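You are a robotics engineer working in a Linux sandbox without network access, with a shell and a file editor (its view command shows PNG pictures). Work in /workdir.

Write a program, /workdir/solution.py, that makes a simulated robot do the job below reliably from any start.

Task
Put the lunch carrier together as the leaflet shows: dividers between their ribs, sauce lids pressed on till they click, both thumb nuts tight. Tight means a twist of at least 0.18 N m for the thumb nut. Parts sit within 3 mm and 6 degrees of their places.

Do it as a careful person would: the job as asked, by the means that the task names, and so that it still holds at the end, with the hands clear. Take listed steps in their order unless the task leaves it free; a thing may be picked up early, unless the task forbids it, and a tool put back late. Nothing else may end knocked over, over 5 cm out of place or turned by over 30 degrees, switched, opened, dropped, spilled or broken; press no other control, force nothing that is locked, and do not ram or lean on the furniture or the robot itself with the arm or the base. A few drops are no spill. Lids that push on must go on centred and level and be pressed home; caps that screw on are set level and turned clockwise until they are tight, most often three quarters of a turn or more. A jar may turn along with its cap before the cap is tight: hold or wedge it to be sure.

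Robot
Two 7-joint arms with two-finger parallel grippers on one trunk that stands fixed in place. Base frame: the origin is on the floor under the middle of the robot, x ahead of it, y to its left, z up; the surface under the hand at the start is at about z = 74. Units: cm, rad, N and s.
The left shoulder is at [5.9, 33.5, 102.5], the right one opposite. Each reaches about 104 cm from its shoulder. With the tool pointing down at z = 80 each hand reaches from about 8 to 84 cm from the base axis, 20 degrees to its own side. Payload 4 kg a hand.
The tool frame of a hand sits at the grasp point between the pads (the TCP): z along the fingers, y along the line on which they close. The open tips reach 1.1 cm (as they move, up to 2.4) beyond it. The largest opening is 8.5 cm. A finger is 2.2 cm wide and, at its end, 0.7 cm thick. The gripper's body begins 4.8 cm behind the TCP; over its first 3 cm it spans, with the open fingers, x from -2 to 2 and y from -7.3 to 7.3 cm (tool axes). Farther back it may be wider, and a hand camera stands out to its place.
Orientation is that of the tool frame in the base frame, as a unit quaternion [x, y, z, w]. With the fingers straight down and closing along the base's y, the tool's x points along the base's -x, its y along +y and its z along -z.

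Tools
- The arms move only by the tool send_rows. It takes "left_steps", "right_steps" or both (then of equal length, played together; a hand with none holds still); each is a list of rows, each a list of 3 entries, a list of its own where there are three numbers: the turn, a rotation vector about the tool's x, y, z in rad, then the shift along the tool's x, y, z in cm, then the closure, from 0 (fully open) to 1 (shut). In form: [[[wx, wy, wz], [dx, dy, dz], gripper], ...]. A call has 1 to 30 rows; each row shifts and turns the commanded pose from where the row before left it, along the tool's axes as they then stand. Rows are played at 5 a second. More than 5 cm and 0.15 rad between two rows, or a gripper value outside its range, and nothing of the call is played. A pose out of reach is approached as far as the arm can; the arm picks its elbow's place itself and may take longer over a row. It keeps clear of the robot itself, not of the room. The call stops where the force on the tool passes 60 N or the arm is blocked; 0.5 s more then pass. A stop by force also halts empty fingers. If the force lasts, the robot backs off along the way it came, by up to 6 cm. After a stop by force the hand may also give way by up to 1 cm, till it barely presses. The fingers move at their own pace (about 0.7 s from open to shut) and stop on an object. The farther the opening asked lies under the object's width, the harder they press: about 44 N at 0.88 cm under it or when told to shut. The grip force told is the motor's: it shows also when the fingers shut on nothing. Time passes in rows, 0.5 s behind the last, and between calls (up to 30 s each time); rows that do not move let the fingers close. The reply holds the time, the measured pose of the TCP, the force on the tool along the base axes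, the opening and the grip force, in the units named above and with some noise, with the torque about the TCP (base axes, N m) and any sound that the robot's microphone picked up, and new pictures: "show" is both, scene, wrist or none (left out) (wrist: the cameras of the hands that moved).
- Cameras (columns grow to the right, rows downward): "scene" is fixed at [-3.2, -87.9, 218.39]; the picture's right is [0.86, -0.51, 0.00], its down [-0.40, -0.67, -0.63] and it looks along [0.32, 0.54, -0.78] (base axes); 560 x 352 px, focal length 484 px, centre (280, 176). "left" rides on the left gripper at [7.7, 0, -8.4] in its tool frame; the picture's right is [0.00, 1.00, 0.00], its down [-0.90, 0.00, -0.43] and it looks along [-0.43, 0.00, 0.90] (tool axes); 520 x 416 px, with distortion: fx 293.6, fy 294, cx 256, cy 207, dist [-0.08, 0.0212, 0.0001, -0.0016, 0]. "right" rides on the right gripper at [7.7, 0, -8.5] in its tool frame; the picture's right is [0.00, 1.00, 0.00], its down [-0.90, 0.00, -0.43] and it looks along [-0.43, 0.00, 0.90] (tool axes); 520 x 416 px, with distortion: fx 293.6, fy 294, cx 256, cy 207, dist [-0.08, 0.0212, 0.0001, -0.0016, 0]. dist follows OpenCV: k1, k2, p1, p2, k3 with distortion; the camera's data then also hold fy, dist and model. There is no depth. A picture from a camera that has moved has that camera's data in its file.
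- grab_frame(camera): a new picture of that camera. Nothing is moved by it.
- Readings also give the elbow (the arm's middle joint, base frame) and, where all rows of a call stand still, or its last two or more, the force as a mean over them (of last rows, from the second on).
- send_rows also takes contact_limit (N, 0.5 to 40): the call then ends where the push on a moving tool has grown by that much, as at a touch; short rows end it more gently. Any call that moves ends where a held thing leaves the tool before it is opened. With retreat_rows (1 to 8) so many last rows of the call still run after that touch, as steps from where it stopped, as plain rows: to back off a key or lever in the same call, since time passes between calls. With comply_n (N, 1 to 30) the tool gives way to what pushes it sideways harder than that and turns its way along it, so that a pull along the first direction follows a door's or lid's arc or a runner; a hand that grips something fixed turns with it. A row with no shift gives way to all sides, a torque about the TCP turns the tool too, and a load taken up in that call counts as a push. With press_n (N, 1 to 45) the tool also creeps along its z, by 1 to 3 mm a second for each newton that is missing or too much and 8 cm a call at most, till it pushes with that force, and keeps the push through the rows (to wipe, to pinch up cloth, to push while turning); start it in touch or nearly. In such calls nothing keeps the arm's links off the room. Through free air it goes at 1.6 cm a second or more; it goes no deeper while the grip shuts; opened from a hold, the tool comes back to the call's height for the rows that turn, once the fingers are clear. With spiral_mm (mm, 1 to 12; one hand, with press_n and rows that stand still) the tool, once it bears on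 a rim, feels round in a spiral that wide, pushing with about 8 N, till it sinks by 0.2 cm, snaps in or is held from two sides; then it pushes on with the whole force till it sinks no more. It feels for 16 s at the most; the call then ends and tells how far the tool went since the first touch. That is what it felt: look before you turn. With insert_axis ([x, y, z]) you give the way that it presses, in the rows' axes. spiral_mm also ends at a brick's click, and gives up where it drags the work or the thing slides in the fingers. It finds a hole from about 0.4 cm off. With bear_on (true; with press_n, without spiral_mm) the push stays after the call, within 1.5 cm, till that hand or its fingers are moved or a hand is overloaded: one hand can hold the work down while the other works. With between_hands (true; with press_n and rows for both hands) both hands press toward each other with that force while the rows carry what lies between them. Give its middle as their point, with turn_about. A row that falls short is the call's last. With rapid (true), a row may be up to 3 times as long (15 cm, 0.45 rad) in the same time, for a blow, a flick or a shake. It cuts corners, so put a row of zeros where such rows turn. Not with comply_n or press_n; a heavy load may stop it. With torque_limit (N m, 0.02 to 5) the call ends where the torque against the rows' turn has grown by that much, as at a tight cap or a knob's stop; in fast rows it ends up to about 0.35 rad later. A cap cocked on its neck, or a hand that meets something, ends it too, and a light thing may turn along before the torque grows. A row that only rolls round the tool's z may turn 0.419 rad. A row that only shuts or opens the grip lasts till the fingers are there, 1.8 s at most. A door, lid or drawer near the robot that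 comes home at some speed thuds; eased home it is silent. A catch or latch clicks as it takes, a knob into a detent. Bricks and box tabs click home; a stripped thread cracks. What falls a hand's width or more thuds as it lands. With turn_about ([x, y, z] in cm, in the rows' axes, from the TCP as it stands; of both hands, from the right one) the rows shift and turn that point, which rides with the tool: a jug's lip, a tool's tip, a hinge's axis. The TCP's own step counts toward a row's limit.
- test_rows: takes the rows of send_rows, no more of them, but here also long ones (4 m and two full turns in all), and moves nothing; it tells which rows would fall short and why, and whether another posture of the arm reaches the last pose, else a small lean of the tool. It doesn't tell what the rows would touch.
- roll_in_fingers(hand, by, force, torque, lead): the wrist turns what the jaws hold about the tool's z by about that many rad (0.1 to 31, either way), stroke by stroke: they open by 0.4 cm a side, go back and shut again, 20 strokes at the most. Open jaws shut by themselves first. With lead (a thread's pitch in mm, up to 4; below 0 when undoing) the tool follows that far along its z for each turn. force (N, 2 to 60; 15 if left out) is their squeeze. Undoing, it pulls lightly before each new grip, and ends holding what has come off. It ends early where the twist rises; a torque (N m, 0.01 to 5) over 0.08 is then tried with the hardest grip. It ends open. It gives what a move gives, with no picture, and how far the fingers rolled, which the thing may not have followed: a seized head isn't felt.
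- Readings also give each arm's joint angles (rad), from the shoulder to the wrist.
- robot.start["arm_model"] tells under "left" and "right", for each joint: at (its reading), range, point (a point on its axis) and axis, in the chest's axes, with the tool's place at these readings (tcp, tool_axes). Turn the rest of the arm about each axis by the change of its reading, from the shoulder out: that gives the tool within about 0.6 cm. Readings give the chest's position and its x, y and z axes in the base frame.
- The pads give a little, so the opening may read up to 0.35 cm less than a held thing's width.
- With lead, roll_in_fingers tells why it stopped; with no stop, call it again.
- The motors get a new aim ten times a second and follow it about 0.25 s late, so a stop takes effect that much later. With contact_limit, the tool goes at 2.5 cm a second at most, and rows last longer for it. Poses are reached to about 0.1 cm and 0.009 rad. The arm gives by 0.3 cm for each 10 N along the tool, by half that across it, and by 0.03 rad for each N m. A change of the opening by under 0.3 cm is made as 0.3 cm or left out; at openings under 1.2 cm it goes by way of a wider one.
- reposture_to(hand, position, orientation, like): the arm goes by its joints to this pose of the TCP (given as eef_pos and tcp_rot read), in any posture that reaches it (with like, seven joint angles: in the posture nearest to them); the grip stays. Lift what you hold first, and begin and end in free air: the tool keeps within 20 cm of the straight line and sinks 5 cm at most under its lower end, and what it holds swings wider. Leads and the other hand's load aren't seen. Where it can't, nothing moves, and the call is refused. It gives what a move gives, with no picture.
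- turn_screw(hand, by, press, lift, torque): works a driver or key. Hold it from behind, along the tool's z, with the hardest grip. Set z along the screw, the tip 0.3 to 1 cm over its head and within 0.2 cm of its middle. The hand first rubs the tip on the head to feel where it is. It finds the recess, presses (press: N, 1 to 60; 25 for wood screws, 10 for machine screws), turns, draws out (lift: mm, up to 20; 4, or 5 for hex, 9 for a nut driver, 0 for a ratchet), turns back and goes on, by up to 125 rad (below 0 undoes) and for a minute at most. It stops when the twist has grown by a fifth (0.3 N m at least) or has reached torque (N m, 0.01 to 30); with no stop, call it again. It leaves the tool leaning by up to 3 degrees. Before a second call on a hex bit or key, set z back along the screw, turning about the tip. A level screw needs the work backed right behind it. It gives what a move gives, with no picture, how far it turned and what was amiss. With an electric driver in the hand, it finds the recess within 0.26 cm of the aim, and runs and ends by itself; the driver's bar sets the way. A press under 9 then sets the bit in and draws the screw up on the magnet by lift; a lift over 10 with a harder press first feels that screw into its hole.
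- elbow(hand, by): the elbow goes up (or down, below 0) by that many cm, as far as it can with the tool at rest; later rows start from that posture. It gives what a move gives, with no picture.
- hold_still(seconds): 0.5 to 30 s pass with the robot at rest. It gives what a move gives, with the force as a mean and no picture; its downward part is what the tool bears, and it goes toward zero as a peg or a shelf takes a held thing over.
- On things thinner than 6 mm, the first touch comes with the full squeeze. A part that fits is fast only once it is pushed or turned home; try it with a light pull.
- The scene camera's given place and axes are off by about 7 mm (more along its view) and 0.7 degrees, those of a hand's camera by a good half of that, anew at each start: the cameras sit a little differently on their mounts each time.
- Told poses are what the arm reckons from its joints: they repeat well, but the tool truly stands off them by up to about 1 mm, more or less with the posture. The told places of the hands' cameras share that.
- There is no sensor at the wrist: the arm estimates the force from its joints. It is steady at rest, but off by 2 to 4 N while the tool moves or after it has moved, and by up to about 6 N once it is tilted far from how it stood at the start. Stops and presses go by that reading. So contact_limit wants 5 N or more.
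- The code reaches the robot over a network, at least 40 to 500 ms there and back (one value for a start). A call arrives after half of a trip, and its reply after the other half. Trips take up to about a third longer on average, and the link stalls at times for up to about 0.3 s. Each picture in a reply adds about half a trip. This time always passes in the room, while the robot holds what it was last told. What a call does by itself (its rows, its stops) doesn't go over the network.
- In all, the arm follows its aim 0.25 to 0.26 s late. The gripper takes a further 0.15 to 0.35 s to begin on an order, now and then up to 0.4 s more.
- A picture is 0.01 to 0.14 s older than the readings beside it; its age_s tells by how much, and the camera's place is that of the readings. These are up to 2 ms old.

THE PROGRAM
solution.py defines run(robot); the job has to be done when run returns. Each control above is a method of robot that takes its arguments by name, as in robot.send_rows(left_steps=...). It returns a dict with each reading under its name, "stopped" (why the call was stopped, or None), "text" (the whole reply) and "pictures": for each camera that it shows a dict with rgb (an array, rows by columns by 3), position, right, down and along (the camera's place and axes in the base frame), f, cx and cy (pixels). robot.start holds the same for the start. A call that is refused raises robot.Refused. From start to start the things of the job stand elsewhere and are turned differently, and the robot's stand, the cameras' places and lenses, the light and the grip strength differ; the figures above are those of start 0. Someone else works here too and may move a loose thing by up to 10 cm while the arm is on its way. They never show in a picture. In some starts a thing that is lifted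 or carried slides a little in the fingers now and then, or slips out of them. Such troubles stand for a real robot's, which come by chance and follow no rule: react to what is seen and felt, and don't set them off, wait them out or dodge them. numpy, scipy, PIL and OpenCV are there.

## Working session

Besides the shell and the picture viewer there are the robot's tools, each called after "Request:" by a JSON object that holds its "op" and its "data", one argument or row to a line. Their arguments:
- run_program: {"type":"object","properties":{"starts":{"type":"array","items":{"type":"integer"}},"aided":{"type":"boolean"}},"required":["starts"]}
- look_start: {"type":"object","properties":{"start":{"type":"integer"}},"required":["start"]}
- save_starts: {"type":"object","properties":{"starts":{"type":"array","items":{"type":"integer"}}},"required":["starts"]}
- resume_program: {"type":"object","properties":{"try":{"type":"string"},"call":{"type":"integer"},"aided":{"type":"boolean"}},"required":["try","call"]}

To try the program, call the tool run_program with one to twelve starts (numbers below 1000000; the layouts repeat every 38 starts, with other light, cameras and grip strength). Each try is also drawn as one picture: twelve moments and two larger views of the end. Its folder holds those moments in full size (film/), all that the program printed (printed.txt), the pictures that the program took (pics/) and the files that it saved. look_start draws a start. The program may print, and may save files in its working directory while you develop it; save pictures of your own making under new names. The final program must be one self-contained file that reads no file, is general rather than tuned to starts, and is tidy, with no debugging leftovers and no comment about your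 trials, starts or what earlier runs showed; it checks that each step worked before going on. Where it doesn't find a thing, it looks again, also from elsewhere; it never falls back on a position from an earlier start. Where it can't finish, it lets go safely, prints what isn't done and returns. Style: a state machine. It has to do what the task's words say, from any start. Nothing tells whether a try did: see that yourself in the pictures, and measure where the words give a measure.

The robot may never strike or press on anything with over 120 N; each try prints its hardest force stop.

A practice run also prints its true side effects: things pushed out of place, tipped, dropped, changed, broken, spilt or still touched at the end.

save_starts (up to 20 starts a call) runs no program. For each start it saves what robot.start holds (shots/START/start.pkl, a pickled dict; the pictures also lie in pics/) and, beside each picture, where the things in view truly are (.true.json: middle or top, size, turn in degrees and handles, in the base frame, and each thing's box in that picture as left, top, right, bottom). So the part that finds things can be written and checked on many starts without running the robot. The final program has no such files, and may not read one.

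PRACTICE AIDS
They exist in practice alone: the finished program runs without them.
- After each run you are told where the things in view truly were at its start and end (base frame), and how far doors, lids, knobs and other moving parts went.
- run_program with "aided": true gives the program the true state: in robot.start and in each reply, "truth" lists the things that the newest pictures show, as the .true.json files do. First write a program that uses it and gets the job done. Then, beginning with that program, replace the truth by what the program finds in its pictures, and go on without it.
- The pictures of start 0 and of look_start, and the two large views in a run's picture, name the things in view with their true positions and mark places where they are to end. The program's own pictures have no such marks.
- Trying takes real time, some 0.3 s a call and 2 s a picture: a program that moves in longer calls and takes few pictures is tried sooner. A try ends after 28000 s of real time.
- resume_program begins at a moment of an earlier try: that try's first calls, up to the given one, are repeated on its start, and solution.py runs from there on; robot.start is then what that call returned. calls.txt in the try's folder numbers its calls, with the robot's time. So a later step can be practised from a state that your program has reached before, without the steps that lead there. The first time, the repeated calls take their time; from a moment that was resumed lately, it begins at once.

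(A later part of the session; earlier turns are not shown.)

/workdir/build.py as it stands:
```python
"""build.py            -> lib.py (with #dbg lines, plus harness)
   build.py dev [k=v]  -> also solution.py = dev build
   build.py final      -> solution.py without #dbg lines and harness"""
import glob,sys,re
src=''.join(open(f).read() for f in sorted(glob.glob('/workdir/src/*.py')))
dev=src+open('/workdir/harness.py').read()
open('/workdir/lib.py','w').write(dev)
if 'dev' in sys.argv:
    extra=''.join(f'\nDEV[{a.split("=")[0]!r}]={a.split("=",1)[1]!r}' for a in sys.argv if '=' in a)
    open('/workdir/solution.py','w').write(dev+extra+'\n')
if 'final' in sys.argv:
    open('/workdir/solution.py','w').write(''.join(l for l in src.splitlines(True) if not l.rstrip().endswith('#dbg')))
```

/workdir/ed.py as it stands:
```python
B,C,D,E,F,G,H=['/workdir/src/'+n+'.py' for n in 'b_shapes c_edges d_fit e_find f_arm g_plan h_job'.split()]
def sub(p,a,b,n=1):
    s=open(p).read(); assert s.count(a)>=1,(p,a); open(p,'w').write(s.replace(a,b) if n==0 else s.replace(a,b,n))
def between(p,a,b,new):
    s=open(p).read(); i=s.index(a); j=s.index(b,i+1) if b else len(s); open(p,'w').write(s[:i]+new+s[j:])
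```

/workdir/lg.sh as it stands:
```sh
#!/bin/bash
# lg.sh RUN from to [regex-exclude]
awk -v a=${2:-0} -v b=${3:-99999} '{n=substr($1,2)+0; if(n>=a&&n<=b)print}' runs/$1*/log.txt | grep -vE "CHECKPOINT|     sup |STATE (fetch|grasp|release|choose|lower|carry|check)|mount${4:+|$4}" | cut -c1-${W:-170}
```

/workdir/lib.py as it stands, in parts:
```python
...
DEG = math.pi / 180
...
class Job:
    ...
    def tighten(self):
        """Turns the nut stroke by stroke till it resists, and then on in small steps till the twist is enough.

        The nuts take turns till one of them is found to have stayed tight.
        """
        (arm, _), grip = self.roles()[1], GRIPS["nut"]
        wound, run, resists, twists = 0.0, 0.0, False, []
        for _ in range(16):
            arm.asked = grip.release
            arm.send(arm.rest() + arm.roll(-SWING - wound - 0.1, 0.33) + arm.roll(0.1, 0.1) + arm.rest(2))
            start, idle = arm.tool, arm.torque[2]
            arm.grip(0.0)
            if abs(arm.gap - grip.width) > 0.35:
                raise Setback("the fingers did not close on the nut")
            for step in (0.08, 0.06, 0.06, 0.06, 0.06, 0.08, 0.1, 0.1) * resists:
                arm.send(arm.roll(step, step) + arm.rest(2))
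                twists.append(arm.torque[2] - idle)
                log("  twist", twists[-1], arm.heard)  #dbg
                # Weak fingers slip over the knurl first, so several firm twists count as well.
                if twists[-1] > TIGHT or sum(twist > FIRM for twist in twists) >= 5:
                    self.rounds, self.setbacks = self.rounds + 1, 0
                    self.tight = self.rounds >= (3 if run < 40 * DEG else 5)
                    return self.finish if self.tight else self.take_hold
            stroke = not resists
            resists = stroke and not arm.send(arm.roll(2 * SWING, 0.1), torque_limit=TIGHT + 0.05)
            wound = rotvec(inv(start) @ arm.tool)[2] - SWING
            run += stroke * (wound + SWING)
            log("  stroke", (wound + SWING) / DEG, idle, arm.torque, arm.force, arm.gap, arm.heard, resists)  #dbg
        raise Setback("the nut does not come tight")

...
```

```bash
cd /workdir; W=170 ./lg.sh 025_start7 520 700; grep -E "^\[(5[2-9][0-9]|6..)\]" runs/025_start7/moves.txt | grep -vE "torque_limit" | cut -c1-150 | awk 'NR>30 && NR<75'
```

```text
[520] STATE steady None 1169.9
[524]   refit bar 54.93,8.05,91.66 yaw 132.5 tilt 0.5 moved [ 0.1   0.13 -0.03] sup 0.6 127 [0.02 0.02 0.04]
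[524] STATE take_hold None 1176.7
[524]   brace 2.58 50.10,13.58,94.38 yaw -60.0 tilt 35.0
[529]   holds left 2.53 [-1.1 -1.4  0.3]
[532] STATE tighten None 1199.5
[535]   stroke 99.79 0.01 [ 0.07  0.19 -0.05] [ 1.2 -0.3 -0.8] 2.53  False
[538]   stroke 100.2 0.06 [ 0.07 -0.08  0.08] [-2.2 -2.5 -0.9] 2.39  False
[541]   stroke 100.09 -0.02 [-0.18  0.17  0.03] [-0.2 -2.4  0.2] 2.53  False
[544]   stroke 100.55 0.12 [0.25 0.09 0.15] [ 0.  -2.3 -0.9] 2.6  False
[547]   stroke 99.81 -0.1 [0.  0.1 0.1] [-1.  -2.4  0.3] 2.55  False
[550]   stroke 100.39 0.11 [0.07 0.22 0.06] [-0.9 -2.2  0. ] 2.39  False
[553]   stroke 100.13 -0.02 [0.15 0.05 0.09] [-2.  -3.2  0. ] 2.39  False
[556]   stroke 69.91 0.05 [0.03 0.05 0.05] [ 1.   0.  -0.4] 2.44  True
[559]   twist 0.08 
[560]   twist 0.13 
[561]   twist 0.08 
[562]   twist 0.04 
[563]   twist 0.04 
[564]   twist 0.24 
[565]   twist 0.66 
[565] STATE take_hold None 1293.0
[565]   brace 2.62 59.77,2.51,94.38 yaw 120.0 tilt 35.0
[570]   holds right 2.44 [-2.5 -2.9  3.1]
[574] STATE tighten None 1321.0
[577]   stroke 99.74 0.0 [ 0.18 -0.3   0.04] [ 0.3  1.6 -0.3] 2.55 snap False
[580]   stroke 100.16 -0.01 [ 0.13 -0.35  0.16] [-0.9  2.4  0.3] 2.6 snap False
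[583]   stroke 99.76 -0.08 [ 0.11 -0.14  0.04] [-1.6  2.9  0.6] 2.48 snap False
[586]   stroke 45.95 0.09 [0.1  0.06 0.09] [-0.3  0.8 -0.4] 2.39 snap True
[589]   twist 0.04 snap
[590]   twist 0.09 snap
[591]   twist 0.16 snap
[592]   twist 0.05 snap
[593]   twist 0.1 snap
[594]   twist 0.02 snap
[595]   twist 0.15 snap
[596]   twist 0.14 snap
[596]   stroke 34.1 0.02 [ 0.16 -0.05  0.16] [ 0.3 -0.6 -0.3] 2.39 snap False
[599]   stroke 100.08 -0.05 [-0.02 -0.2   0.09] [ 2.   0.4 -1.1] 2.53 snap False
[602]   stroke 98.43 -0.06 [ 0.08 -0.14  0.09] [-0.1  0.1 -0.1] 2.39 snap True
[605]   twist 0.1 snap
[606]   twist 0.27 snap
[607]   twist 0.51 snap
[607] STATE take_hold None 1411.6
[607]   brace 2.92 49.81,13.30,94.38 yaw 150.0 tilt 35.0
[611]   holds left 3.15 [ 0.8  0.6 -0.3]
[614] STATE tighten None 1426.9
[617]   stroke 23.48 0.04 [-0.16  0.15  0.01] [-0.7 -1.3  0.5] 2.44  True
[620]   twist 0.2 
[621]   twist 0.09 
[622]   twist 0.07 
[623]   twist 0.04 
[624]   twist -0.11 
[625]   twist 0.24 
[626]   twist 0.58 
[626] STATE finish None 1446.9
[632] END real 1842.33 cpu 7.61
[559] send_rows right 3 {} [59.22, 3.12, 95.11] F [1.2, -1.0, 0.4] T [-0.06, 0.05, 0.06] gap 2.6 37.8  | 
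[560] send_rows right 3 {} [59.21, 3.12, 95.11] F [1.5, 0.2, -1.3] T [-0.12, 0.18, 0.11] gap 2.55 37.8  | 
[561] send_rows right 3 {} [59.19, 3.12, 95.11] F [0.6, 0.7, -0.7] T [-0.09, 0.02, 0.06] gap 2.55 38.2  | 
[562] send_rows right 3 {} [59.21, 3.11, 95.11] F [0.6, 0.0, 0.2] T [0.05, 0.08, 0.02] gap 2.53 37.8  | 
[563] send_rows right 3 {} [59.22, 3.1, 95.11] F [2.7, -0.8, 0.0] T [0.03, 0.41, 0.02] gap 2.44 37.6  | 
[564] send_rows right 3 {} [59.19, 3.11, 95.11] F [1.5, -0.1, 1.3] T [-0.13, 0.28, 0.22] gap 2.39 37.8  | 
[565] send_rows right 3 {} [59.1, 3.03, 95.1] F [-0.1, -2.9, -0.7] T [-0.04, 0.49, 0.64] gap 2.44 38.1  | 
[566] send_rows right 2 {} [59.25, 3.07, 95.16] F [0.2, -0.1, -0.6] T [-0.11, 0.14, 0.0] gap 4.44 0.1  | 
[567] send_rows right 30 {} [59.65, 2.69, 98.68] F [-0.3, -1.5, 1.7] T [-0.01, -0.17, -0.15] gap 4.44 0.0  | 
[568] send_rows right 10 {} [59.78, 2.53, 96.63] F [-0.8, -0.3, 3.2] T [-0.27, -0.21, -0.12] gap 4.44 0.0  | 
[569] send_rows right 5 {'contact_limit': 8} [59.74, 2.58, 94.33] F [1.0, -1.5, 3.3] T [-0.15, -0.07, 0.0] gap 4.44 0.1  | 
[570] send_rows right 2 {} [59.62, 2.47, 94.38] F [-2.5, -2.9, 3.1] T [-0.27, -0.07, 0.08] gap 2.44 37.9  | 
[571] send_rows left 2 {} [50.13, 13.65, 94.55] F [0.5, -1.0, -0.5] T [-0.05, 0.12, 0.11] gap 4.37 0.1  | 
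[572] send_rows left 30 {} [50.49, 12.97, 99.41] F [-1.4, -0.7, -0.5] T [0.13, -0.2, 0.05] gap 4.37 0.1  | 
[573] send_rows left 3 {} [50.48, 12.91, 97.35] F [0.3, 0.2, -0.6] T [0.07, 0.13, 0.23] gap 4.37 0.0  | 
[574] send_rows left 5 {'contact_limit': 8} [50.46, 12.9, 95.15] F [-0.3, -0.4, 0.9] T [0.29, 0.0, 0.39] gap 4.37 0.0  | 
[575] send_rows left 7 {} [50.48, 12.89, 95.19] F [-0.4, -0.8, -0.1] T [0.21, 0.02, 0.0] gap 3.36 0.1  | 
[576] send_rows left 2 {} [50.46, 13.01, 95.23] F [-1.0, 1.0, 0.0] T [0.32, -0.04, -0.04] gap 2.55 37.9  | 
[578] send_rows left 10 {} [50.48, 12.88, 95.21] F [1.1, -0.2, -0.1] T [0.03, 0.17, -0.01] gap 3.47 0.0  | 
[579] send_rows left 2 {} [50.48, 13.02, 95.25] F [-1.3, 1.2, 1.2] T [0.3, -0.08, 0.03] gap 2.6 37.6  | 
[581] send_rows left 10 {} [50.52, 12.92, 95.15] F [-0.4, -0.5, -0.1] T [0.05, -0.02, -0.08] gap 3.47 0.0  | 
[582] send_rows left 2 {} [50.48, 13.03, 95.17] F [-0.8, 2.5, 0.9] T [0.14, -0.02, -0.02] gap 2.53 37.7  | 
[584] send_rows left 10 {} [50.5, 12.91, 95.19] F [-0.7, -0.2, -0.9] T [-0.01, -0.04, 0.09] gap 3.45 0.0  | 
[585] send_rows left 2 {} [50.49, 13.01, 95.25] F [-0.6, 1.8, 0.2] T [0.2, 0.05, -0.01] gap 2.48 37.8  | 
[587] send_rows left 7 {} [50.46, 13.03, 95.26] F [0.8, -0.5, -1.0] T [0.02, 0.16, 0.02] gap 3.4 0.0  | 
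[588] send_rows left 2 {} [50.46, 13.01, 95.28] F [0.9, -2.3, -0.9] T [0.07, 0.14, 0.04] gap 2.39 37.8  | 
[589] send_rows left 3 {} [50.46, 13.02, 95.27] F [-0.7, -0.6, -0.9] T [0.09, -0.1, 0.06] gap 2.39 37.6  | 
[590] send_rows left 3 {} [50.46, 13.02, 95.27] F [-0.2, 0.8, -0.3] T [-0.06, -0.11, 0.11] gap 2.39 38.0  | 
[591] send_rows left 3 {} [50.46, 13.03, 95.27] F [-0.7, -0.9, -0.1] T [0.26, -0.08, 0.18] gap 2.39 37.6  | 
[592] send_rows left 3 {} [50.46, 13.03, 95.27] F [0.1, 0.1, -0.7] T [-0.01, 0.02, 0.07] gap 2.39 37.5  | 
[593] send_rows left 3 {} [50.46, 13.04, 95.27] F [-0.5, -0.2, -0.6] T [0.13, -0.13, 0.12] gap 2.39 37.7  | 
[594] send_rows left 3 {} [50.46, 13.04, 95.27] F [-0.6, -1.2, -1.2] T [0.17, -0.12, 0.04] gap 2.39 38.0  | 
[595] send_rows left 3 {} [50.46, 13.05, 95.27] F [0.1, -0.2, -0.1] T [0.15, 0.06, 0.17] gap 2.39 38.2  | 
[596] send_rows left 3 {} [50.47, 13.05, 95.26] F [0.3, -0.6, -0.3] T [0.16, -0.05, 0.16] gap 2.39 37.8  | 
[597] send_rows left 7 {} [50.46, 13.03, 95.27] F [-1.0, -0.5, -0.8] T [0.19, -0.17, -0.05] gap 3.4 0.0  | 
[598] send_rows left 2 {} [50.46, 13.02, 95.27] F [-0.9, -1.0, -0.7] T [0.25, -0.19, -0.09] gap 2.53 37.5  | 
[600] send_rows left 10 {} [50.54, 13.05, 95.22] F [-0.8, -0.8, 0.3] T [0.07, -0.01, -0.06] gap 3.4 0.0  | 
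[601] send_rows left 2 {} [50.53, 13.02, 95.2] F [-0.6, -1.2, 0.3] T [-0.06, -0.04, -0.06] gap 2.39 37.0  | 
[603] send_rows left 10 {} [50.5, 13.01, 95.18] F [-0.9, -1.5, -0.5] T [0.29, -0.11, -0.04] gap 3.4 0.1  | 
[604] send_rows left 2 {} [50.49, 13.05, 95.2] F [-1.0, 0.8, -0.5] T [0.11, -0.11, -0.01] gap 2.53 37.8  | 
[605] send_rows left 3 {} [50.45, 13.04, 95.21] F [-1.0, -0.6, -0.7] T [0.18, 0.01, 0.06] gap 2.44 38.0  | 
[606] send_rows left 3 {} [50.47, 13.04, 95.21] F [0.2, -0.2, -0.2] T [-0.02, -0.08, 0.23] gap 2.39 37.8  | 
[607] send_rows left 3 {} [50.51, 13.11, 95.2] F [-1.5, 1.4, -0.4] T [0.13, -0.14, 0.47] gap 2.44 38.2  | 
[608] send_rows left 2 {} [50.48, 13.02, 95.21] F [-0.6, -0.1, -0.5] T [0.13, -0.02, 0.01] gap 4.44 0.1  | 
```

View /workdir/runs/025_start7/film.png

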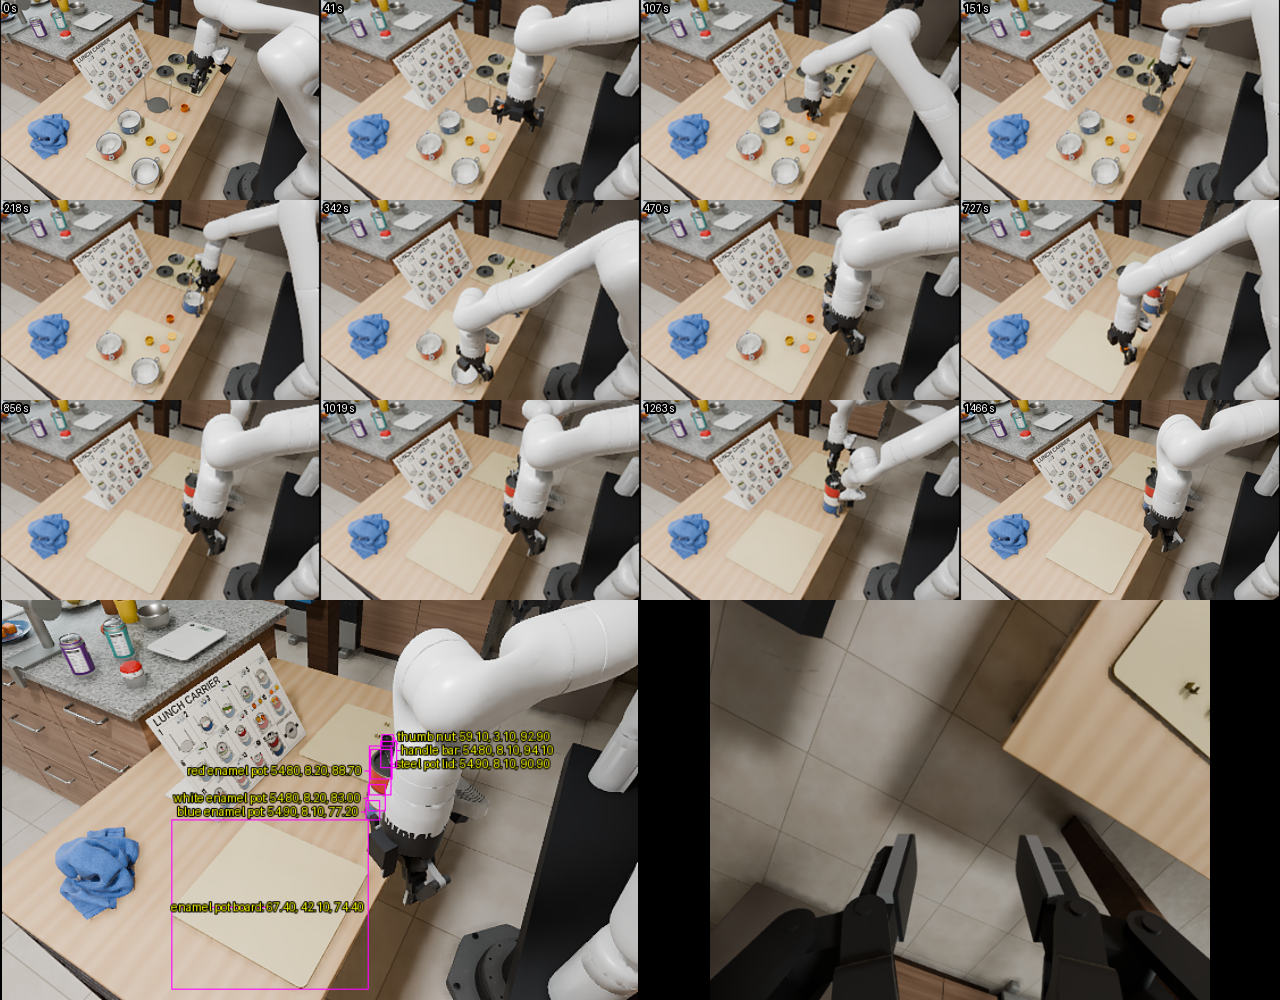

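```bash
cd /workdir
python - <<'EOF'
from ed import *
sub(H,'run < 40 * DEG','run < 70 * DEG')
EOF
python build.py dev
```

```text
(no output)
```

Request:
{"op": "run_program", "data": {
  "starts": [42,44,46,49,53,56,58,60,64,67,72,73],
  "aided": true
}}

```text
start 42: the program ran to its end; ended at 1284 s after 551 calls; force stops 0; side effects: none; picture: runs/026_start42/film.png
truly, at the start (base frame, cm): lunch carrier frame middle [69.3, 2.8, 83.8], turned -87.0 degrees; blue enamel pot middle [76.0, 24.5, 77.5], turned -45.0 degrees; steel pot lid middle [77.7, -15.5, 75.6], turned -90.0 degrees; pot divider middle [67.2, -30.0, 76.5], turned -90.0 degrees; white enamel pot middle [57.6, 49.3, 77.3], turned -67.0 degrees; steel pot lid middle [77.7, -30.0, 75.6], turned -90.0 degrees; pot divider middle [61.7, -30.0, 76.5], turned -90.0 degrees; red enamel pot middle [76.0, 39.2, 77.5], turned -45.0 degrees; steel pot lid middle [63.9, -15.5, 75.6], turned -90.0 degrees; yellow sauce cup middle [63.2, 28.0, 76.1], turned -90.0 degrees; orange sauce cup middle [57.7, 9.8, 75.3], turned -126.0 degrees; handle bar middle [52.4, -18.6, 77.2], turned 100.0 degrees; yellow sauce lid middle [55.7, 20.8, 75.4], turned 180.0 degrees; thumb nut middle [56.0, -29.6, 75.6], turned -11.0 degrees; orange sauce lid middle [55.7, 28.0, 75.4], turned 180.0 degrees; thumb nut middle [57.6, -37.3, 75.6], turned 127.0 degrees
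truly, at the end (base frame, cm): lunch carrier frame middle [65.3, -9.2, 83.8], turned 141.0 degrees; blue enamel pot middle [65.2, -9.2, 77.2], turned 141.0 degrees; steel pot lid middle [65.3, -9.0, 90.9], turned 112.0 degrees; white enamel pot middle [65.3, -9.1, 83.0], turned 141.0 degrees; steel pot lid middle [65.2, -9.1, 85.2], turned 114.0 degrees; red enamel pot middle [65.3, -9.1, 88.7], turned 141.0 degrees; steel pot lid middle [65.2, -9.2, 79.4], turned 126.0 degrees; handle bar middle [65.3, -9.2, 94.2], turned -39.0 degrees; thumb nut middle [60.2, -5.0, 93.0], turned 115.0 degrees; thumb nut middle [70.4, -13.3, 92.9], turned 46.0 degrees; pot lid board middle [66.4, -30.5, 75.1], turned -86.0 degrees; enamel pot board middle [67.7, 32.0, 74.4], turned -90.0 degrees
Setback with the nut: it does not sit in its place
Setback with the nut: there is no way to take it to its place
Setback with the carrier: the nut cannot be reached
Setback with the carrier: the nut cannot be reached
Setback with the carrier: the nut cannot be reached
Setback with the carrier: the nut cannot be reached
Setback with the carrier: the nut cannot be reached
Setback with the carrier: the nut cannot be reached
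Setback with the carrier: the nut cannot be reached
Setback with the carrier: the nut cannot be reached
Not done: tightening the nuts

start 44: the program ran to its end; ended at 1349 s after 601 calls; force stops 0; side effects: none; picture: runs/026_start44/film.png
truly, at the start (base frame, cm): lunch carrier frame middle [64.7, 19.8, 83.8], turned -86.0 degrees; blue enamel pot middle [70.3, 40.3, 77.5], turned -44.0 degrees; steel pot lid middle [72.7, -0.5, 75.6], turned -90.0 degrees; pot divider middle [62.2, -15.0, 76.5], turned -90.0 degrees; white enamel pot middle [48.7, 63.4, 77.5], turned -68.0 degrees; steel pot lid middle [72.7, -15.0, 75.6], turned -90.0 degrees; pot divider middle [56.7, -15.0, 76.5], turned -90.0 degrees; red enamel pot middle [69.9, 55.0, 77.5], turned -44.0 degrees; steel pot lid middle [58.9, -0.5, 75.6], turned -90.0 degrees; yellow sauce cup middle [57.4, 43.5, 76.1], turned -89.0 degrees; orange sauce cup middle [51.1, 16.1, 75.3], turned 41.0 degrees; handle bar middle [48.9, -2.0, 77.2], turned -90.0 degrees; yellow sauce lid middle [50.1, 36.1, 75.4], turned -179.0 degrees; thumb nut middle [49.7, -14.5, 75.6], turned 180.0 degrees; orange sauce lid middle [49.9, 43.3, 75.4], turned -179.0 degrees; thumb nut middle [49.0, -21.9, 75.6], turned -34.0 degrees
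truly, at the end (base frame, cm): lunch carrier frame middle [49.2, 15.0, 83.8], turned -48.0 degrees; blue enamel pot middle [49.2, 15.1, 77.2], turned -48.0 degrees; steel pot lid middle [49.2, 15.1, 90.9], turned -90.0 degrees; white enamel pot middle [49.3, 15.1, 83.0], turned -48.0 degrees; steel pot lid middle [49.3, 15.0, 85.2], turned -66.0 degrees; red enamel pot middle [49.2, 15.1, 88.7], turned -48.0 degrees; steel pot lid middle [49.2, 15.2, 79.4], turned -78.0 degrees; yellow sauce cup middle [51.0, 13.3, 87.7], turned -73.0 degrees; orange sauce cup middle [47.6, 16.8, 87.7], turned 98.0 degrees; handle bar middle [49.2, 15.1, 94.1], turned -48.0 degrees; yellow sauce lid middle [51.0, 13.3, 89.1], turned -94.0 degrees; thumb nut middle [44.8, 19.9, 92.9], turned 77.0 degrees; orange sauce lid middle [47.6, 16.8, 89.1], turned -95.0 degrees; enamel pot board middle [61.8, 47.6, 74.4], turned -89.0 degrees
The lunch carrier is put together.

start 46: the program ran to its end; ended at 1403 s after 623 calls; force stops 0; side effects: none; picture: runs/026_start46/film.png
truly, at the start (base frame, cm): lunch carrier frame middle [69.6, 10.1, 83.8], turned 162.0 degrees; blue enamel pot middle [71.0, 29.5, 77.5], turned -45.0 degrees; steel pot lid middle [72.7, -10.5, 75.6], turned -90.0 degrees; pot divider middle [62.2, -25.0, 76.5], turned -90.0 degrees; white enamel pot middle [52.9, 54.1, 77.3], turned 101.0 degrees; steel pot lid middle [72.7, -25.0, 75.6], turned -90.0 degrees; pot divider middle [56.7, -25.0, 76.5], turned -90.0 degrees; red enamel pot middle [71.0, 44.2, 77.5], turned -45.0 degrees; steel pot lid middle [57.7, -11.5, 75.6], turned 152.0 degrees; yellow sauce cup middle [45.2, 39.7, 75.9], turned 8.0 degrees; orange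 sauce cup middle [52.5, 13.9, 75.3], turned -18.0 degrees; handle bar middle [46.2, -13.4, 77.2], turned -90.0 degrees; yellow sauce lid middle [50.7, 25.8, 75.4], turned -180.0 degrees; thumb nut middle [49.8, -25.8, 75.6], turned -168.0 degrees; orange sauce lid middle [50.7, 33.0, 75.4], turned -180.0 degrees; thumb nut middle [50.5, -32.3, 75.6], turned 63.0 degrees
truly, at the end (base frame, cm): lunch carrier frame middle [51.8, 8.0, 83.8], turned 133.0 degrees; blue enamel pot middle [51.8, 8.1, 77.2], turned -47.0 degrees; white enamel pot middle [51.9, 8.0, 83.0], turned 133.0 degrees; steel pot lid middle [51.9, 8.0, 85.2], turned -58.0 degrees; red enamel pot middle [51.9, 8.0, 88.7], turned -47.0 degrees; steel pot lid middle [51.9, 8.2, 79.4], turned 154.0 degrees; yellow sauce cup middle [53.6, 6.3, 87.7], turned 34.0 degrees; orange sauce cup middle [50.3, 9.9, 87.7], turned -98.0 degrees; yellow sauce lid middle [53.6, 6.3, 89.1], turned -95.0 degrees; orange sauce lid middle [50.3, 9.9, 89.1], turned -96.0 degrees; enamel pot board middle [62.7, 37.0, 74.4], turned -90.0 degrees
Setback with the orange cap: it is not where it was
The lunch carrier is put together.

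start 49: the program ran to its end; ended at 1069 s after 476 calls; force stops 0; side effects: none; picture: runs/026_start49/film.png
truly, at the start (base frame, cm): lunch carrier frame middle [69.3, 9.5, 83.8], turned 155.0 degrees; blue enamel pot middle [71.0, 29.5, 77.5], turned -45.0 degrees; steel pot lid middle [72.7, -10.5, 75.6], turned -90.0 degrees; pot divider middle [62.2, -25.0, 76.5], turned -90.0 degrees; white enamel pot middle [48.8, 47.4, 77.5], turned 86.0 degrees; steel pot lid middle [72.7, -25.0, 75.6], turned -90.0 degrees; pot divider middle [56.7, -25.0, 76.5], turned -90.0 degrees; red enamel pot middle [71.0, 44.2, 77.5], turned -45.0 degrees; steel pot lid middle [58.9, -10.5, 75.6], turned -90.0 degrees; yellow sauce cup middle [58.2, 33.0, 76.1], turned -90.0 degrees; orange sauce cup middle [51.6, 12.1, 75.3], turned -138.0 degrees; handle bar middle [63.5, -36.4, 76.4], turned 2.0 degrees; yellow sauce lid middle [50.7, 25.8, 75.4], turned 180.0 degrees; thumb nut middle [49.7, -24.5, 75.6], turned 180.0 degrees; orange sauce lid middle [50.7, 33.0, 75.4], turned 180.0 degrees; thumb nut middle [49.7, -30.3, 75.6], turned 180.0 degrees
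truly, at the end (base frame, cm): lunch carrier frame middle [52.1, 8.0, 83.8], turned 135.0 degrees; blue enamel pot middle [52.1, 7.9, 77.2], turned -45.0 degrees; steel pot lid middle [52.0, 8.1, 90.9], turned -139.0 degrees; white enamel pot middle [52.1, 7.9, 83.0], turned 135.0 degrees; steel pot lid middle [52.1, 7.9, 85.2], turned -58.0 degrees; red enamel pot middle [52.1, 8.0, 88.7], turned -45.0 degrees; steel pot lid middle [52.2, 7.9, 79.4], turned -90.0 degrees; yellow sauce cup middle [53.8, 6.3, 87.7], turned -48.0 degrees; orange sauce cup middle [50.4, 9.7, 87.7], turned 178.0 degrees; handle bar middle [63.6, -40.0, 75.0], turned -1.0 degrees; yellow sauce lid middle [53.8, 6.3, 89.1], turned -121.0 degrees; thumb nut middle [49.7, -24.5, 75.6], turned 180.0 degrees; orange sauce lid middle [50.4, 9.7, 89.2], turned -93.0 degrees; thumb nut middle [49.7, -30.3, 75.6], turned 180.0 degrees; enamel pot board middle [62.7, 37.0, 74.4], turned -90.0 degrees
Setback with the bar: it slipped out of the fingers
Setback with the bar: there is no way to take it to its place
Setback with the bar: there is no way to take it to its place
Setback with the bar: there is no way to take it to its place
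Setback with the bar: there is no way to take it to its place
Setback with the bar: there is no way to take it to its place
Setback with the bar: there is no way to take it to its place
Setback with the bar: there is no way to take it to its place
Not done: bar, nut, nut, tightening the nuts

start 53: the program ran to its end; ended at 1539 s after 691 calls; force stops 0; side effects: none; picture: runs/026_start53/film.png
truly, at the start (base frame, cm): lunch carrier frame middle [68.8, 9.8, 83.8], turned 180.0 degrees; blue enamel pot middle [69.9, 29.7, 77.5], turned -47.0 degrees; steel pot lid middle [72.7, -10.5, 75.6], turned -90.0 degrees; pot divider middle [62.2, -25.0, 76.5], turned -90.0 degrees; white enamel pot middle [49.5, 46.4, 77.5], turned 5.0 degrees; steel pot lid middle [72.7, -25.0, 75.6], turned -90.0 degrees; pot divider middle [56.7, -25.0, 76.5], turned -90.0 degrees; red enamel pot middle [70.3, 44.4, 77.5], turned -47.0 degrees; steel pot lid middle [58.9, -10.5, 75.6], turned -90.0 degrees; yellow sauce cup middle [57.2, 33.6, 76.1], turned -92.0 degrees; orange sauce cup middle [57.0, 26.4, 76.1], turned -92.0 degrees; handle bar middle [56.9, -37.3, 76.4], turned -167.0 degrees; yellow sauce lid middle [49.5, 26.6, 75.4], turned 178.0 degrees; thumb nut middle [51.4, -24.7, 75.6], turned 126.0 degrees; orange sauce lid middle [49.7, 33.8, 75.4], turned 178.0 degrees; thumb nut middle [49.7, -30.3, 75.6], turned 180.0 degrees
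truly, at the end (base frame, cm): lunch carrier frame middle [52.0, 8.1, 83.8], turned 132.0 degrees; blue enamel pot middle [52.0, 8.2, 77.3], turned -48.0 degrees; white enamel pot middle [52.0, 8.0, 83.0], turned -48.0 degrees; steel pot lid middle [52.1, 8.0, 85.2], turned -66.0 degrees; red enamel pot middle [52.1, 8.1, 88.7], turned -48.0 degrees; steel pot lid middle [52.1, 8.2, 79.4], turned -81.0 degrees; yellow sauce cup middle [53.8, 6.4, 87.7], turned -139.0 degrees; orange sauce cup middle [50.5, 9.9, 87.7], turned -80.0 degrees; yellow sauce lid middle [53.8, 6.4, 89.2], turned -127.0 degrees; orange sauce lid middle [50.5, 9.9, 89.2], turned -95.0 degrees; enamel pot board middle [61.8, 37.4, 74.4], turned -92.0 degrees
Setback with the blue pot: it has been moved
Setback with the blue pot: there is no way to take it to its place
Setback with the nut: it does not go on
The lunch carrier is put together.

start 56: the program ran to its end; ended at 405 s after 194 calls; force stops 1, the hardest at 63 N; side effects: none; picture: runs/026_start56/film.png
truly, at the start (base frame, cm): lunch carrier frame middle [69.1, 9.3, 83.8], turned -24.0 degrees; blue enamel pot middle [71.0, 29.5, 77.5], turned -45.0 degrees; steel pot lid middle [72.8, -13.2, 75.6], turned -11.0 degrees; pot divider middle [62.5, -26.8, 76.5], turned -91.0 degrees; white enamel pot middle [54.4, 44.2, 77.5], turned -45.0 degrees; steel pot lid middle [73.0, -26.9, 75.6], turned -91.0 degrees; pot divider middle [57.0, -26.7, 76.5], turned -91.0 degrees; red enamel pot middle [71.0, 44.2, 77.5], turned -45.0 degrees; steel pot lid middle [59.4, -12.3, 75.6], turned -91.0 degrees; yellow sauce cup middle [58.2, 33.0, 76.1], turned -90.0 degrees; orange sauce cup middle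 [50.9, 20.1, 75.7], turned 82.0 degrees; handle bar middle [49.4, -13.6, 77.2], turned -91.0 degrees; yellow sauce lid middle [50.7, 25.8, 75.4], turned 180.0 degrees; thumb nut middle [51.3, -24.5, 75.6], turned -145.0 degrees; orange sauce lid middle [50.7, 33.0, 75.4], turned 180.0 degrees; thumb nut middle [50.2, -29.5, 75.6], turned 28.0 degrees
truly, at the end (base frame, cm): lunch carrier frame middle [53.3, 6.9, 83.8], turned -45.0 degrees; blue enamel pot middle [53.3, 7.0, 77.2], turned -45.0 degrees; steel pot lid middle [72.8, -13.2, 75.6], turned -11.0 degrees; pot divider middle [69.6, 11.9, 75.7], turned 0.0 degrees; white enamel pot middle [54.4, 44.2, 77.5], turned -45.0 degrees; steel pot lid middle [73.0, -26.9, 75.6], turned -91.0 degrees; pot divider middle [61.6, -19.2, 76.5], turned 180.0 degrees; red enamel pot middle [71.0, 44.2, 77.5], turned -45.0 degrees; steel pot lid middle [59.4, -12.2, 75.6], turned -91.0 degrees; yellow sauce cup middle [58.2, 33.0, 76.1], turned -90.0 degrees; orange sauce cup middle [50.9, 20.1, 75.7], turned 82.0 degrees; handle bar middle [49.4, -13.6, 77.2], turned -91.0 degrees; thumb nut middle [51.3, -24.5, 75.6], turned -145.0 degrees; orange sauce lid middle [50.7, 33.0, 75.4], turned 180.0 degrees; thumb nut middle [50.2, -29.5, 75.6], turned 28.0 degrees; enamel pot board middle [62.7, 37.0, 74.4], turned -90.0 degrees
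Setback with the divider: it does not go in
Setback with the divider: it has moved in the fingers
Setback with the divider: it does not go in
Setback with the divider: it cannot be seated as it is held
Setback with the divider: it has moved in the fingers
Setback with the divider: the right hand met something on its way
Setback with the divider: it cannot be seated as it is held
Setback with the divider: it cannot be seated as it is held
Not done: divider, lid, white pot, divider, lid, red pot, yellow cup, orange cup, yellow cap, orange cap, lid, bar, nut, nut, tightening the nuts

start 58: the program ran to its end; ended at 1490 s after 626 calls; force stops 0; side effects: none; picture: runs/026_start58/film.png
truly, at the start (base frame, cm): lunch carrier frame middle [71.1, 9.0, 83.8], turned -58.0 degrees; blue enamel pot middle [70.2, 29.9, 77.5], turned -46.0 degrees; steel pot lid middle [72.7, -10.5, 75.6], turned -90.0 degrees; pot divider middle [62.2, -25.0, 76.5], turned -90.0 degrees; white enamel pot middle [50.0, 49.5, 77.5], turned -124.0 degrees; steel pot lid middle [73.1, -23.4, 75.6], turned 101.0 degrees; pot divider middle [56.7, -25.0, 76.5], turned -90.0 degrees; red enamel pot middle [70.5, 44.6, 77.5], turned -46.0 degrees; steel pot lid middle [58.9, -10.5, 75.6], turned -90.0 degrees; yellow sauce cup middle [56.9, 36.7, 76.1], turned -4.0 degrees; orange sauce cup middle [52.4, 5.1, 75.3], turned 35.0 degrees; handle bar middle [62.0, -35.5, 76.4], turned -2.0 degrees; yellow sauce lid middle [49.9, 26.5, 75.4], turned 179.0 degrees; thumb nut middle [49.7, -24.5, 75.6], turned 180.0 degrees; orange sauce lid middle [50.0, 33.7, 75.4], turned 179.0 degrees; thumb nut middle [49.7, -30.3, 75.6], turned 180.0 degrees
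truly, at the end (base frame, cm): lunch carrier frame middle [51.6, 8.0, 83.8], turned -48.0 degrees; blue enamel pot middle [51.6, 8.0, 77.2], turned -48.0 degrees; steel pot lid middle [51.7, 8.1, 90.9], turned -105.0 degrees; white enamel pot middle [51.7, 8.0, 83.0], turned -48.0 degrees; steel pot lid middle [51.7, 8.1, 85.2], turned 124.0 degrees; red enamel pot middle [51.7, 8.1, 88.7], turned -48.0 degrees; steel pot lid middle [51.6, 8.1, 79.4], turned -93.0 degrees; yellow sauce cup middle [53.3, 6.4, 87.7], turned 22.0 degrees; orange sauce cup middle [50.1, 9.9, 87.7], turned -27.0 degrees; handle bar middle [51.7, 8.0, 94.1], turned -48.0 degrees; yellow sauce lid middle [53.3, 6.4, 89.1], turned -106.0 degrees; thumb nut middle [47.2, 13.0, 92.9], turned 100.0 degrees; orange sauce lid middle [50.1, 9.9, 89.2], turned -95.0 degrees; thumb nut middle [56.0, 3.1, 92.9], turned 104.0 degrees; enamel pot board middle [62.1, 37.5, 74.4], turned -91.0 degrees
Setback with the lid: it has been moved
The lunch carrier is put together.

start 60: the program ran to its end; ended at 1444 s after 604 calls; force stops 0; side effects: none; picture: runs/026_start60/film.png
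truly, at the start (base frame, cm): lunch carrier frame middle [70.5, 4.1, 83.8], turned -2.0 degrees; blue enamel pot middle [70.4, 19.3, 77.5], turned -9.0 degrees; steel pot lid middle [72.5, -17.3, 75.6], turned -94.0 degrees; pot divider middle [61.2, -31.1, 76.5], turned -94.0 degrees; white enamel pot middle [51.8, 48.6, 77.3], turned -75.0 degrees; steel pot lid middle [71.6, -31.7, 75.6], turned -94.0 degrees; pot divider middle [55.7, -30.8, 76.5], turned -94.0 degrees; red enamel pot middle [77.3, 37.7, 77.5], turned -84.0 degrees; steel pot lid middle [58.7, -16.4, 75.6], turned -94.0 degrees; yellow sauce cup middle [57.0, 27.2, 76.1], turned -92.0 degrees; orange sauce cup middle [55.5, 19.2, 76.1], turned 118.0 degrees; handle bar middle [48.7, -17.3, 77.2], turned -94.0 degrees; yellow sauce lid middle [47.5, 19.7, 75.4], turned -46.0 degrees; thumb nut middle [48.7, -29.8, 75.6], turned 176.0 degrees; orange sauce lid middle [49.5, 27.4, 75.4], turned 178.0 degrees; thumb nut middle [48.4, -35.6, 75.6], turned 176.0 degrees
truly, at the end (base frame, cm): lunch carrier frame middle [53.2, 2.8, 83.8], turned -56.0 degrees; blue enamel pot middle [53.2, 2.8, 77.2], turned -56.0 degrees; white enamel pot middle [53.3, 2.8, 83.0], turned -56.0 degrees; steel pot lid middle [53.3, 2.9, 85.2], turned -77.0 degrees; red enamel pot middle [53.2, 2.8, 88.7], turned -55.0 degrees; steel pot lid middle [53.2, 2.7, 79.4], turned -107.0 degrees; yellow sauce cup middle [54.7, 0.8, 87.7], turned -52.0 degrees; orange sauce cup middle [51.9, 4.8, 87.7], turned 154.0 degrees; yellow sauce lid middle [54.7, 0.8, 89.1], turned 4.0 degrees; orange sauce lid middle [51.9, 4.8, 89.1], turned -106.0 degrees; enamel pot board middle [61.6, 31.0, 74.4], turned -92.0 degrees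; pot lid board middle [62.1, -24.1, 75.1], turned -94.0 degrees
Setback with the orange cap: it has been moved
The lunch carrier is put together.

start 64: the program ran to its end; ended at 1299 s after 598 calls; force stops 0; side effects: none; picture: runs/026_start64/film.png
truly, at the start (base frame, cm): lunch carrier frame middle [60.9, 7.7, 83.8], turned -156.0 degrees; blue enamel pot middle [70.9, 26.2, 77.5], turned 179.0 degrees; steel pot lid middle [72.3, -12.6, 75.6], turned -93.0 degrees; pot divider middle [61.0, -26.4, 76.5], turned -93.0 degrees; white enamel pot middle [52.6, 43.0, 77.5], turned -46.0 degrees; steel pot lid middle [72.2, -26.6, 75.6], turned 151.0 degrees; pot divider middle [55.5, -26.1, 76.5], turned -93.0 degrees; red enamel pot middle [78.9, 44.2, 77.4], turned -15.0 degrees; steel pot lid middle [58.5, -11.8, 75.6], turned -93.0 degrees; yellow sauce cup middle [56.2, 31.7, 76.1], turned -91.0 degrees; orange sauce cup middle [56.0, 24.5, 76.1], turned -91.0 degrees; handle bar middle [48.5, -12.7, 77.2], turned -93.0 degrees; yellow sauce lid middle [47.5, 23.7, 75.4], turned 3.0 degrees; thumb nut middle [48.5, -25.2, 75.6], turned 177.0 degrees; orange sauce lid middle [48.7, 31.9, 75.4], turned 179.0 degrees; thumb nut middle [48.2, -31.0, 75.6], turned 177.0 degrees
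truly, at the end (base frame, cm): lunch carrier frame middle [52.8, 7.0, 83.8], turned 128.0 degrees; blue enamel pot middle [52.7, 6.9, 77.3], turned 128.0 degrees; steel pot lid middle [52.9, 6.9, 90.9], turned -100.0 degrees; white enamel pot middle [52.8, 6.9, 83.0], turned -52.0 degrees; steel pot lid middle [52.8, 6.9, 85.2], turned 177.0 degrees; red enamel pot middle [52.8, 6.9, 88.8], turned -52.0 degrees; steel pot lid middle [52.8, 6.9, 79.4], turned -100.0 degrees; yellow sauce cup middle [54.3, 5.1, 87.7], turned -78.0 degrees; orange sauce cup middle [51.2, 8.8, 87.7], turned -83.0 degrees; handle bar middle [52.8, 6.8, 94.2], turned -52.0 degrees; yellow sauce lid middle [54.3, 5.0, 89.1], turned 73.0 degrees; thumb nut middle [56.9, 1.8, 92.9], turned 1.0 degrees; orange sauce lid middle [51.2, 8.8, 89.1], turned -96.0 degrees; thumb nut middle [48.7, 12.1, 93.0], turned 69.0 degrees; enamel pot board middle [60.8, 35.6, 74.4], turned -91.0 degrees
The lunch carrier is put together.

start 67: the program ran to its end; ended at 1272 s after 587 calls; force stops 0; side effects: none; picture: runs/026_start67/film.png
truly, at the start (base frame, cm): lunch carrier frame middle [70.9, 14.2, 83.8], turned -111.0 degrees; blue enamel pot middle [76.0, 34.5, 77.5], turned -45.0 degrees; steel pot lid middle [81.4, -6.8, 75.6], turned -89.0 degrees; pot divider middle [71.1, -21.5, 76.5], turned -89.0 degrees; white enamel pot middle [58.1, 51.4, 77.5], turned -108.0 degrees; steel pot lid middle [81.6, -21.3, 75.6], turned -89.0 degrees; pot divider middle [65.6, -21.6, 76.5], turned -89.0 degrees; red enamel pot middle [76.0, 49.2, 77.5], turned -45.0 degrees; steel pot lid middle [67.6, -7.1, 75.6], turned -89.0 degrees; yellow sauce cup middle [63.2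, 38.0, 76.1], turned -90.0 degrees; orange sauce cup middle [57.4, 9.2, 75.3], turned 74.0 degrees; handle bar middle [57.6, -8.7, 77.2], turned -89.0 degrees; yellow sauce lid middle [55.7, 30.8, 75.4], turned 180.0 degrees; thumb nut middle [60.4, -21.2, 75.6], turned -32.0 degrees; orange sauce lid middle [55.7, 38.0, 75.4], turned 180.0 degrees; thumb nut middle [58.7, -27.0, 75.6], turned -179.0 degrees
truly, at the end (base frame, cm): lunch carrier frame middle [55.8, 8.0, 83.8], turned -48.0 degrees; blue enamel pot middle [55.8, 7.9, 77.2], turned -49.0 degrees; white enamel pot middle [55.8, 7.9, 83.0], turned -49.0 degrees; steel pot lid middle [55.9, 7.9, 85.2], turned -108.0 degrees; red enamel pot middle [55.8, 7.9, 88.7], turned -49.0 degrees; steel pot lid middle [55.8, 7.9, 79.4], turned -78.0 degrees; yellow sauce cup middle [57.4, 6.1, 87.7], turned -65.0 degrees; orange sauce cup middle [54.3, 9.7, 87.7], turned -18.0 degrees; yellow sauce lid middle [57.4, 6.1, 89.1], turned -121.0 degrees; orange sauce lid middle [54.3, 9.7, 89.1], turned -97.0 degrees; enamel pot board middle [67.7, 42.0, 74.4], turned -90.0 degrees
The lunch carrier is put together.

start 72: the program ran to its end; ended at 1716 s after 689 calls; force stops 0; side effects: none; picture: runs/026_start72/film.png
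truly, at the start (base frame, cm): lunch carrier frame middle [73.5, 8.9, 83.8], turned -124.0 degrees; blue enamel pot middle [76.0, 29.5, 77.5], turned -45.0 degrees; steel pot lid middle [77.7, -10.5, 75.6], turned -90.0 degrees; pot divider middle [67.2, -25.0, 76.5], turned -90.0 degrees; white enamel pot middle [55.8, 53.0, 77.5], turned -142.0 degrees; steel pot lid middle [77.7, -25.0, 75.6], turned -90.0 degrees; pot divider middle [61.7, -25.0, 76.5], turned -90.0 degrees; red enamel pot middle [76.0, 44.2, 77.5], turned -45.0 degrees; steel pot lid middle [62.1, -10.9, 75.6], turned -105.0 degrees; yellow sauce cup middle [61.9, 38.3, 76.1], turned 5.0 degrees; orange sauce cup middle [56.4, 5.6, 75.3], turned -124.0 degrees; handle bar middle [67.9, -37.3, 76.4], turned 6.0 degrees; yellow sauce lid middle [55.7, 25.8, 75.4], turned -180.0 degrees; thumb nut middle [54.7, -24.5, 75.6], turned 180.0 degrees; orange sauce lid middle [55.7, 33.0, 75.4], turned -180.0 degrees; thumb nut middle [54.7, -30.3, 75.6], turned 180.0 degrees
truly, at the end (base frame, cm): lunch carrier frame middle [54.6, 4.5, 83.8], turned -55.0 degrees; blue enamel pot middle [54.6, 4.5, 77.2], turned -55.0 degrees; steel pot lid middle [54.7, 4.6, 90.9], turned -100.0 degrees; white enamel pot middle [54.6, 4.6, 83.0], turned -54.0 degrees; steel pot lid middle [54.6, 4.6, 85.2], turned -69.0 degrees; red enamel pot middle [54.6, 4.5, 88.7], turned -54.0 degrees; steel pot lid middle [54.6, 4.5, 79.4], turned -94.0 degrees; handle bar middle [54.6, 4.6, 94.1], turned -54.0 degrees; thumb nut middle [50.8, 9.9, 92.9], turned 153.0 degrees; thumb nut middle [58.4, -0.9, 92.9], turned 2.0 degrees; enamel pot board middle [67.7, 37.0, 74.4], turned -90.0 degrees
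Setback with the orange cup: it slipped out of the fingers
Setback with the lid: it has been moved
Setback with the nut: it does not sit in its place
The lunch carrier is put together.

start 73: the program ran to its end; ended at 1275 s after 586 calls; force stops 0; side effects: none; picture: runs/026_start73/film.png
truly, at the start (base frame, cm): lunch carrier frame middle [70.0, 19.7, 83.8], turned -86.0 degrees; blue enamel pot middle [75.3, 40.3, 77.5], turned -45.0 degrees; steel pot lid middle [80.7, -2.4, 75.6], turned -91.0 degrees; pot divider middle [69.9, -16.6, 76.5], turned -91.0 degrees; white enamel pot middle [51.8, 62.3, 77.5], turned -115.0 degrees; steel pot lid middle [79.0, -15.5, 75.6], turned -179.0 degrees; pot divider middle [64.4, -16.5, 76.5], turned -91.0 degrees; red enamel pot middle [75.2, 55.0, 77.5], turned -45.0 degrees; steel pot lid middle [66.9, -2.1, 75.6], turned -91.0 degrees; yellow sauce cup middle [62.5, 43.7, 76.1], turned -90.0 degrees; orange sauce cup middle [60.4, 34.0, 76.1], turned 118.0 degrees; handle bar middle [56.9, -3.3, 77.2], turned -91.0 degrees; yellow sauce lid middle [53.6, 36.0, 75.4], turned -18.0 degrees; thumb nut middle [56.7, -13.9, 75.6], turned -102.0 degrees; orange sauce lid middle [55.0, 43.7, 75.4], turned -180.0 degrees; thumb nut middle [57.6, -20.8, 75.6], turned 130.0 degrees
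truly, at the end (base frame, cm): lunch carrier frame middle [54.8, 14.1, 83.8], turned -47.0 degrees; blue enamel pot middle [54.9, 14.1, 77.2], turned -47.0 degrees; steel pot lid middle [54.9, 14.1, 90.9], turned -105.0 degrees; white enamel pot middle [54.9, 14.1, 83.0], turned -47.0 degrees; steel pot lid middle [54.9, 14.1, 85.2], turned 163.0 degrees; red enamel pot middle [54.9, 14.1, 88.7], turned -47.0 degrees; steel pot lid middle [54.9, 14.2, 79.4], turned -106.0 degrees; handle bar middle [54.8, 14.1, 94.1], turned -47.0 degrees; thumb nut middle [59.3, 9.3, 92.9], turned 64.0 degrees; thumb nut middle [50.3, 18.9, 92.9], turned -112.0 degrees; enamel pot board middle [66.9, 47.7, 74.4], turned -90.0 degrees
Setback with the blue pot: it has been moved
Setback with the carrier: the nut cannot be reached
Setback with the carrier: the nut cannot be reached
Setback with the carrier: the nut cannot be reached
Setback with the carrier: the nut cannot be reached
Setback with the carrier: the nut cannot be reached
Setback with the carrier: the nut cannot be reached
Setback with the carrier: the nut cannot be reached
Setback with the carrier: the nut cannot be reached
Not done: tightening the nuts
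```

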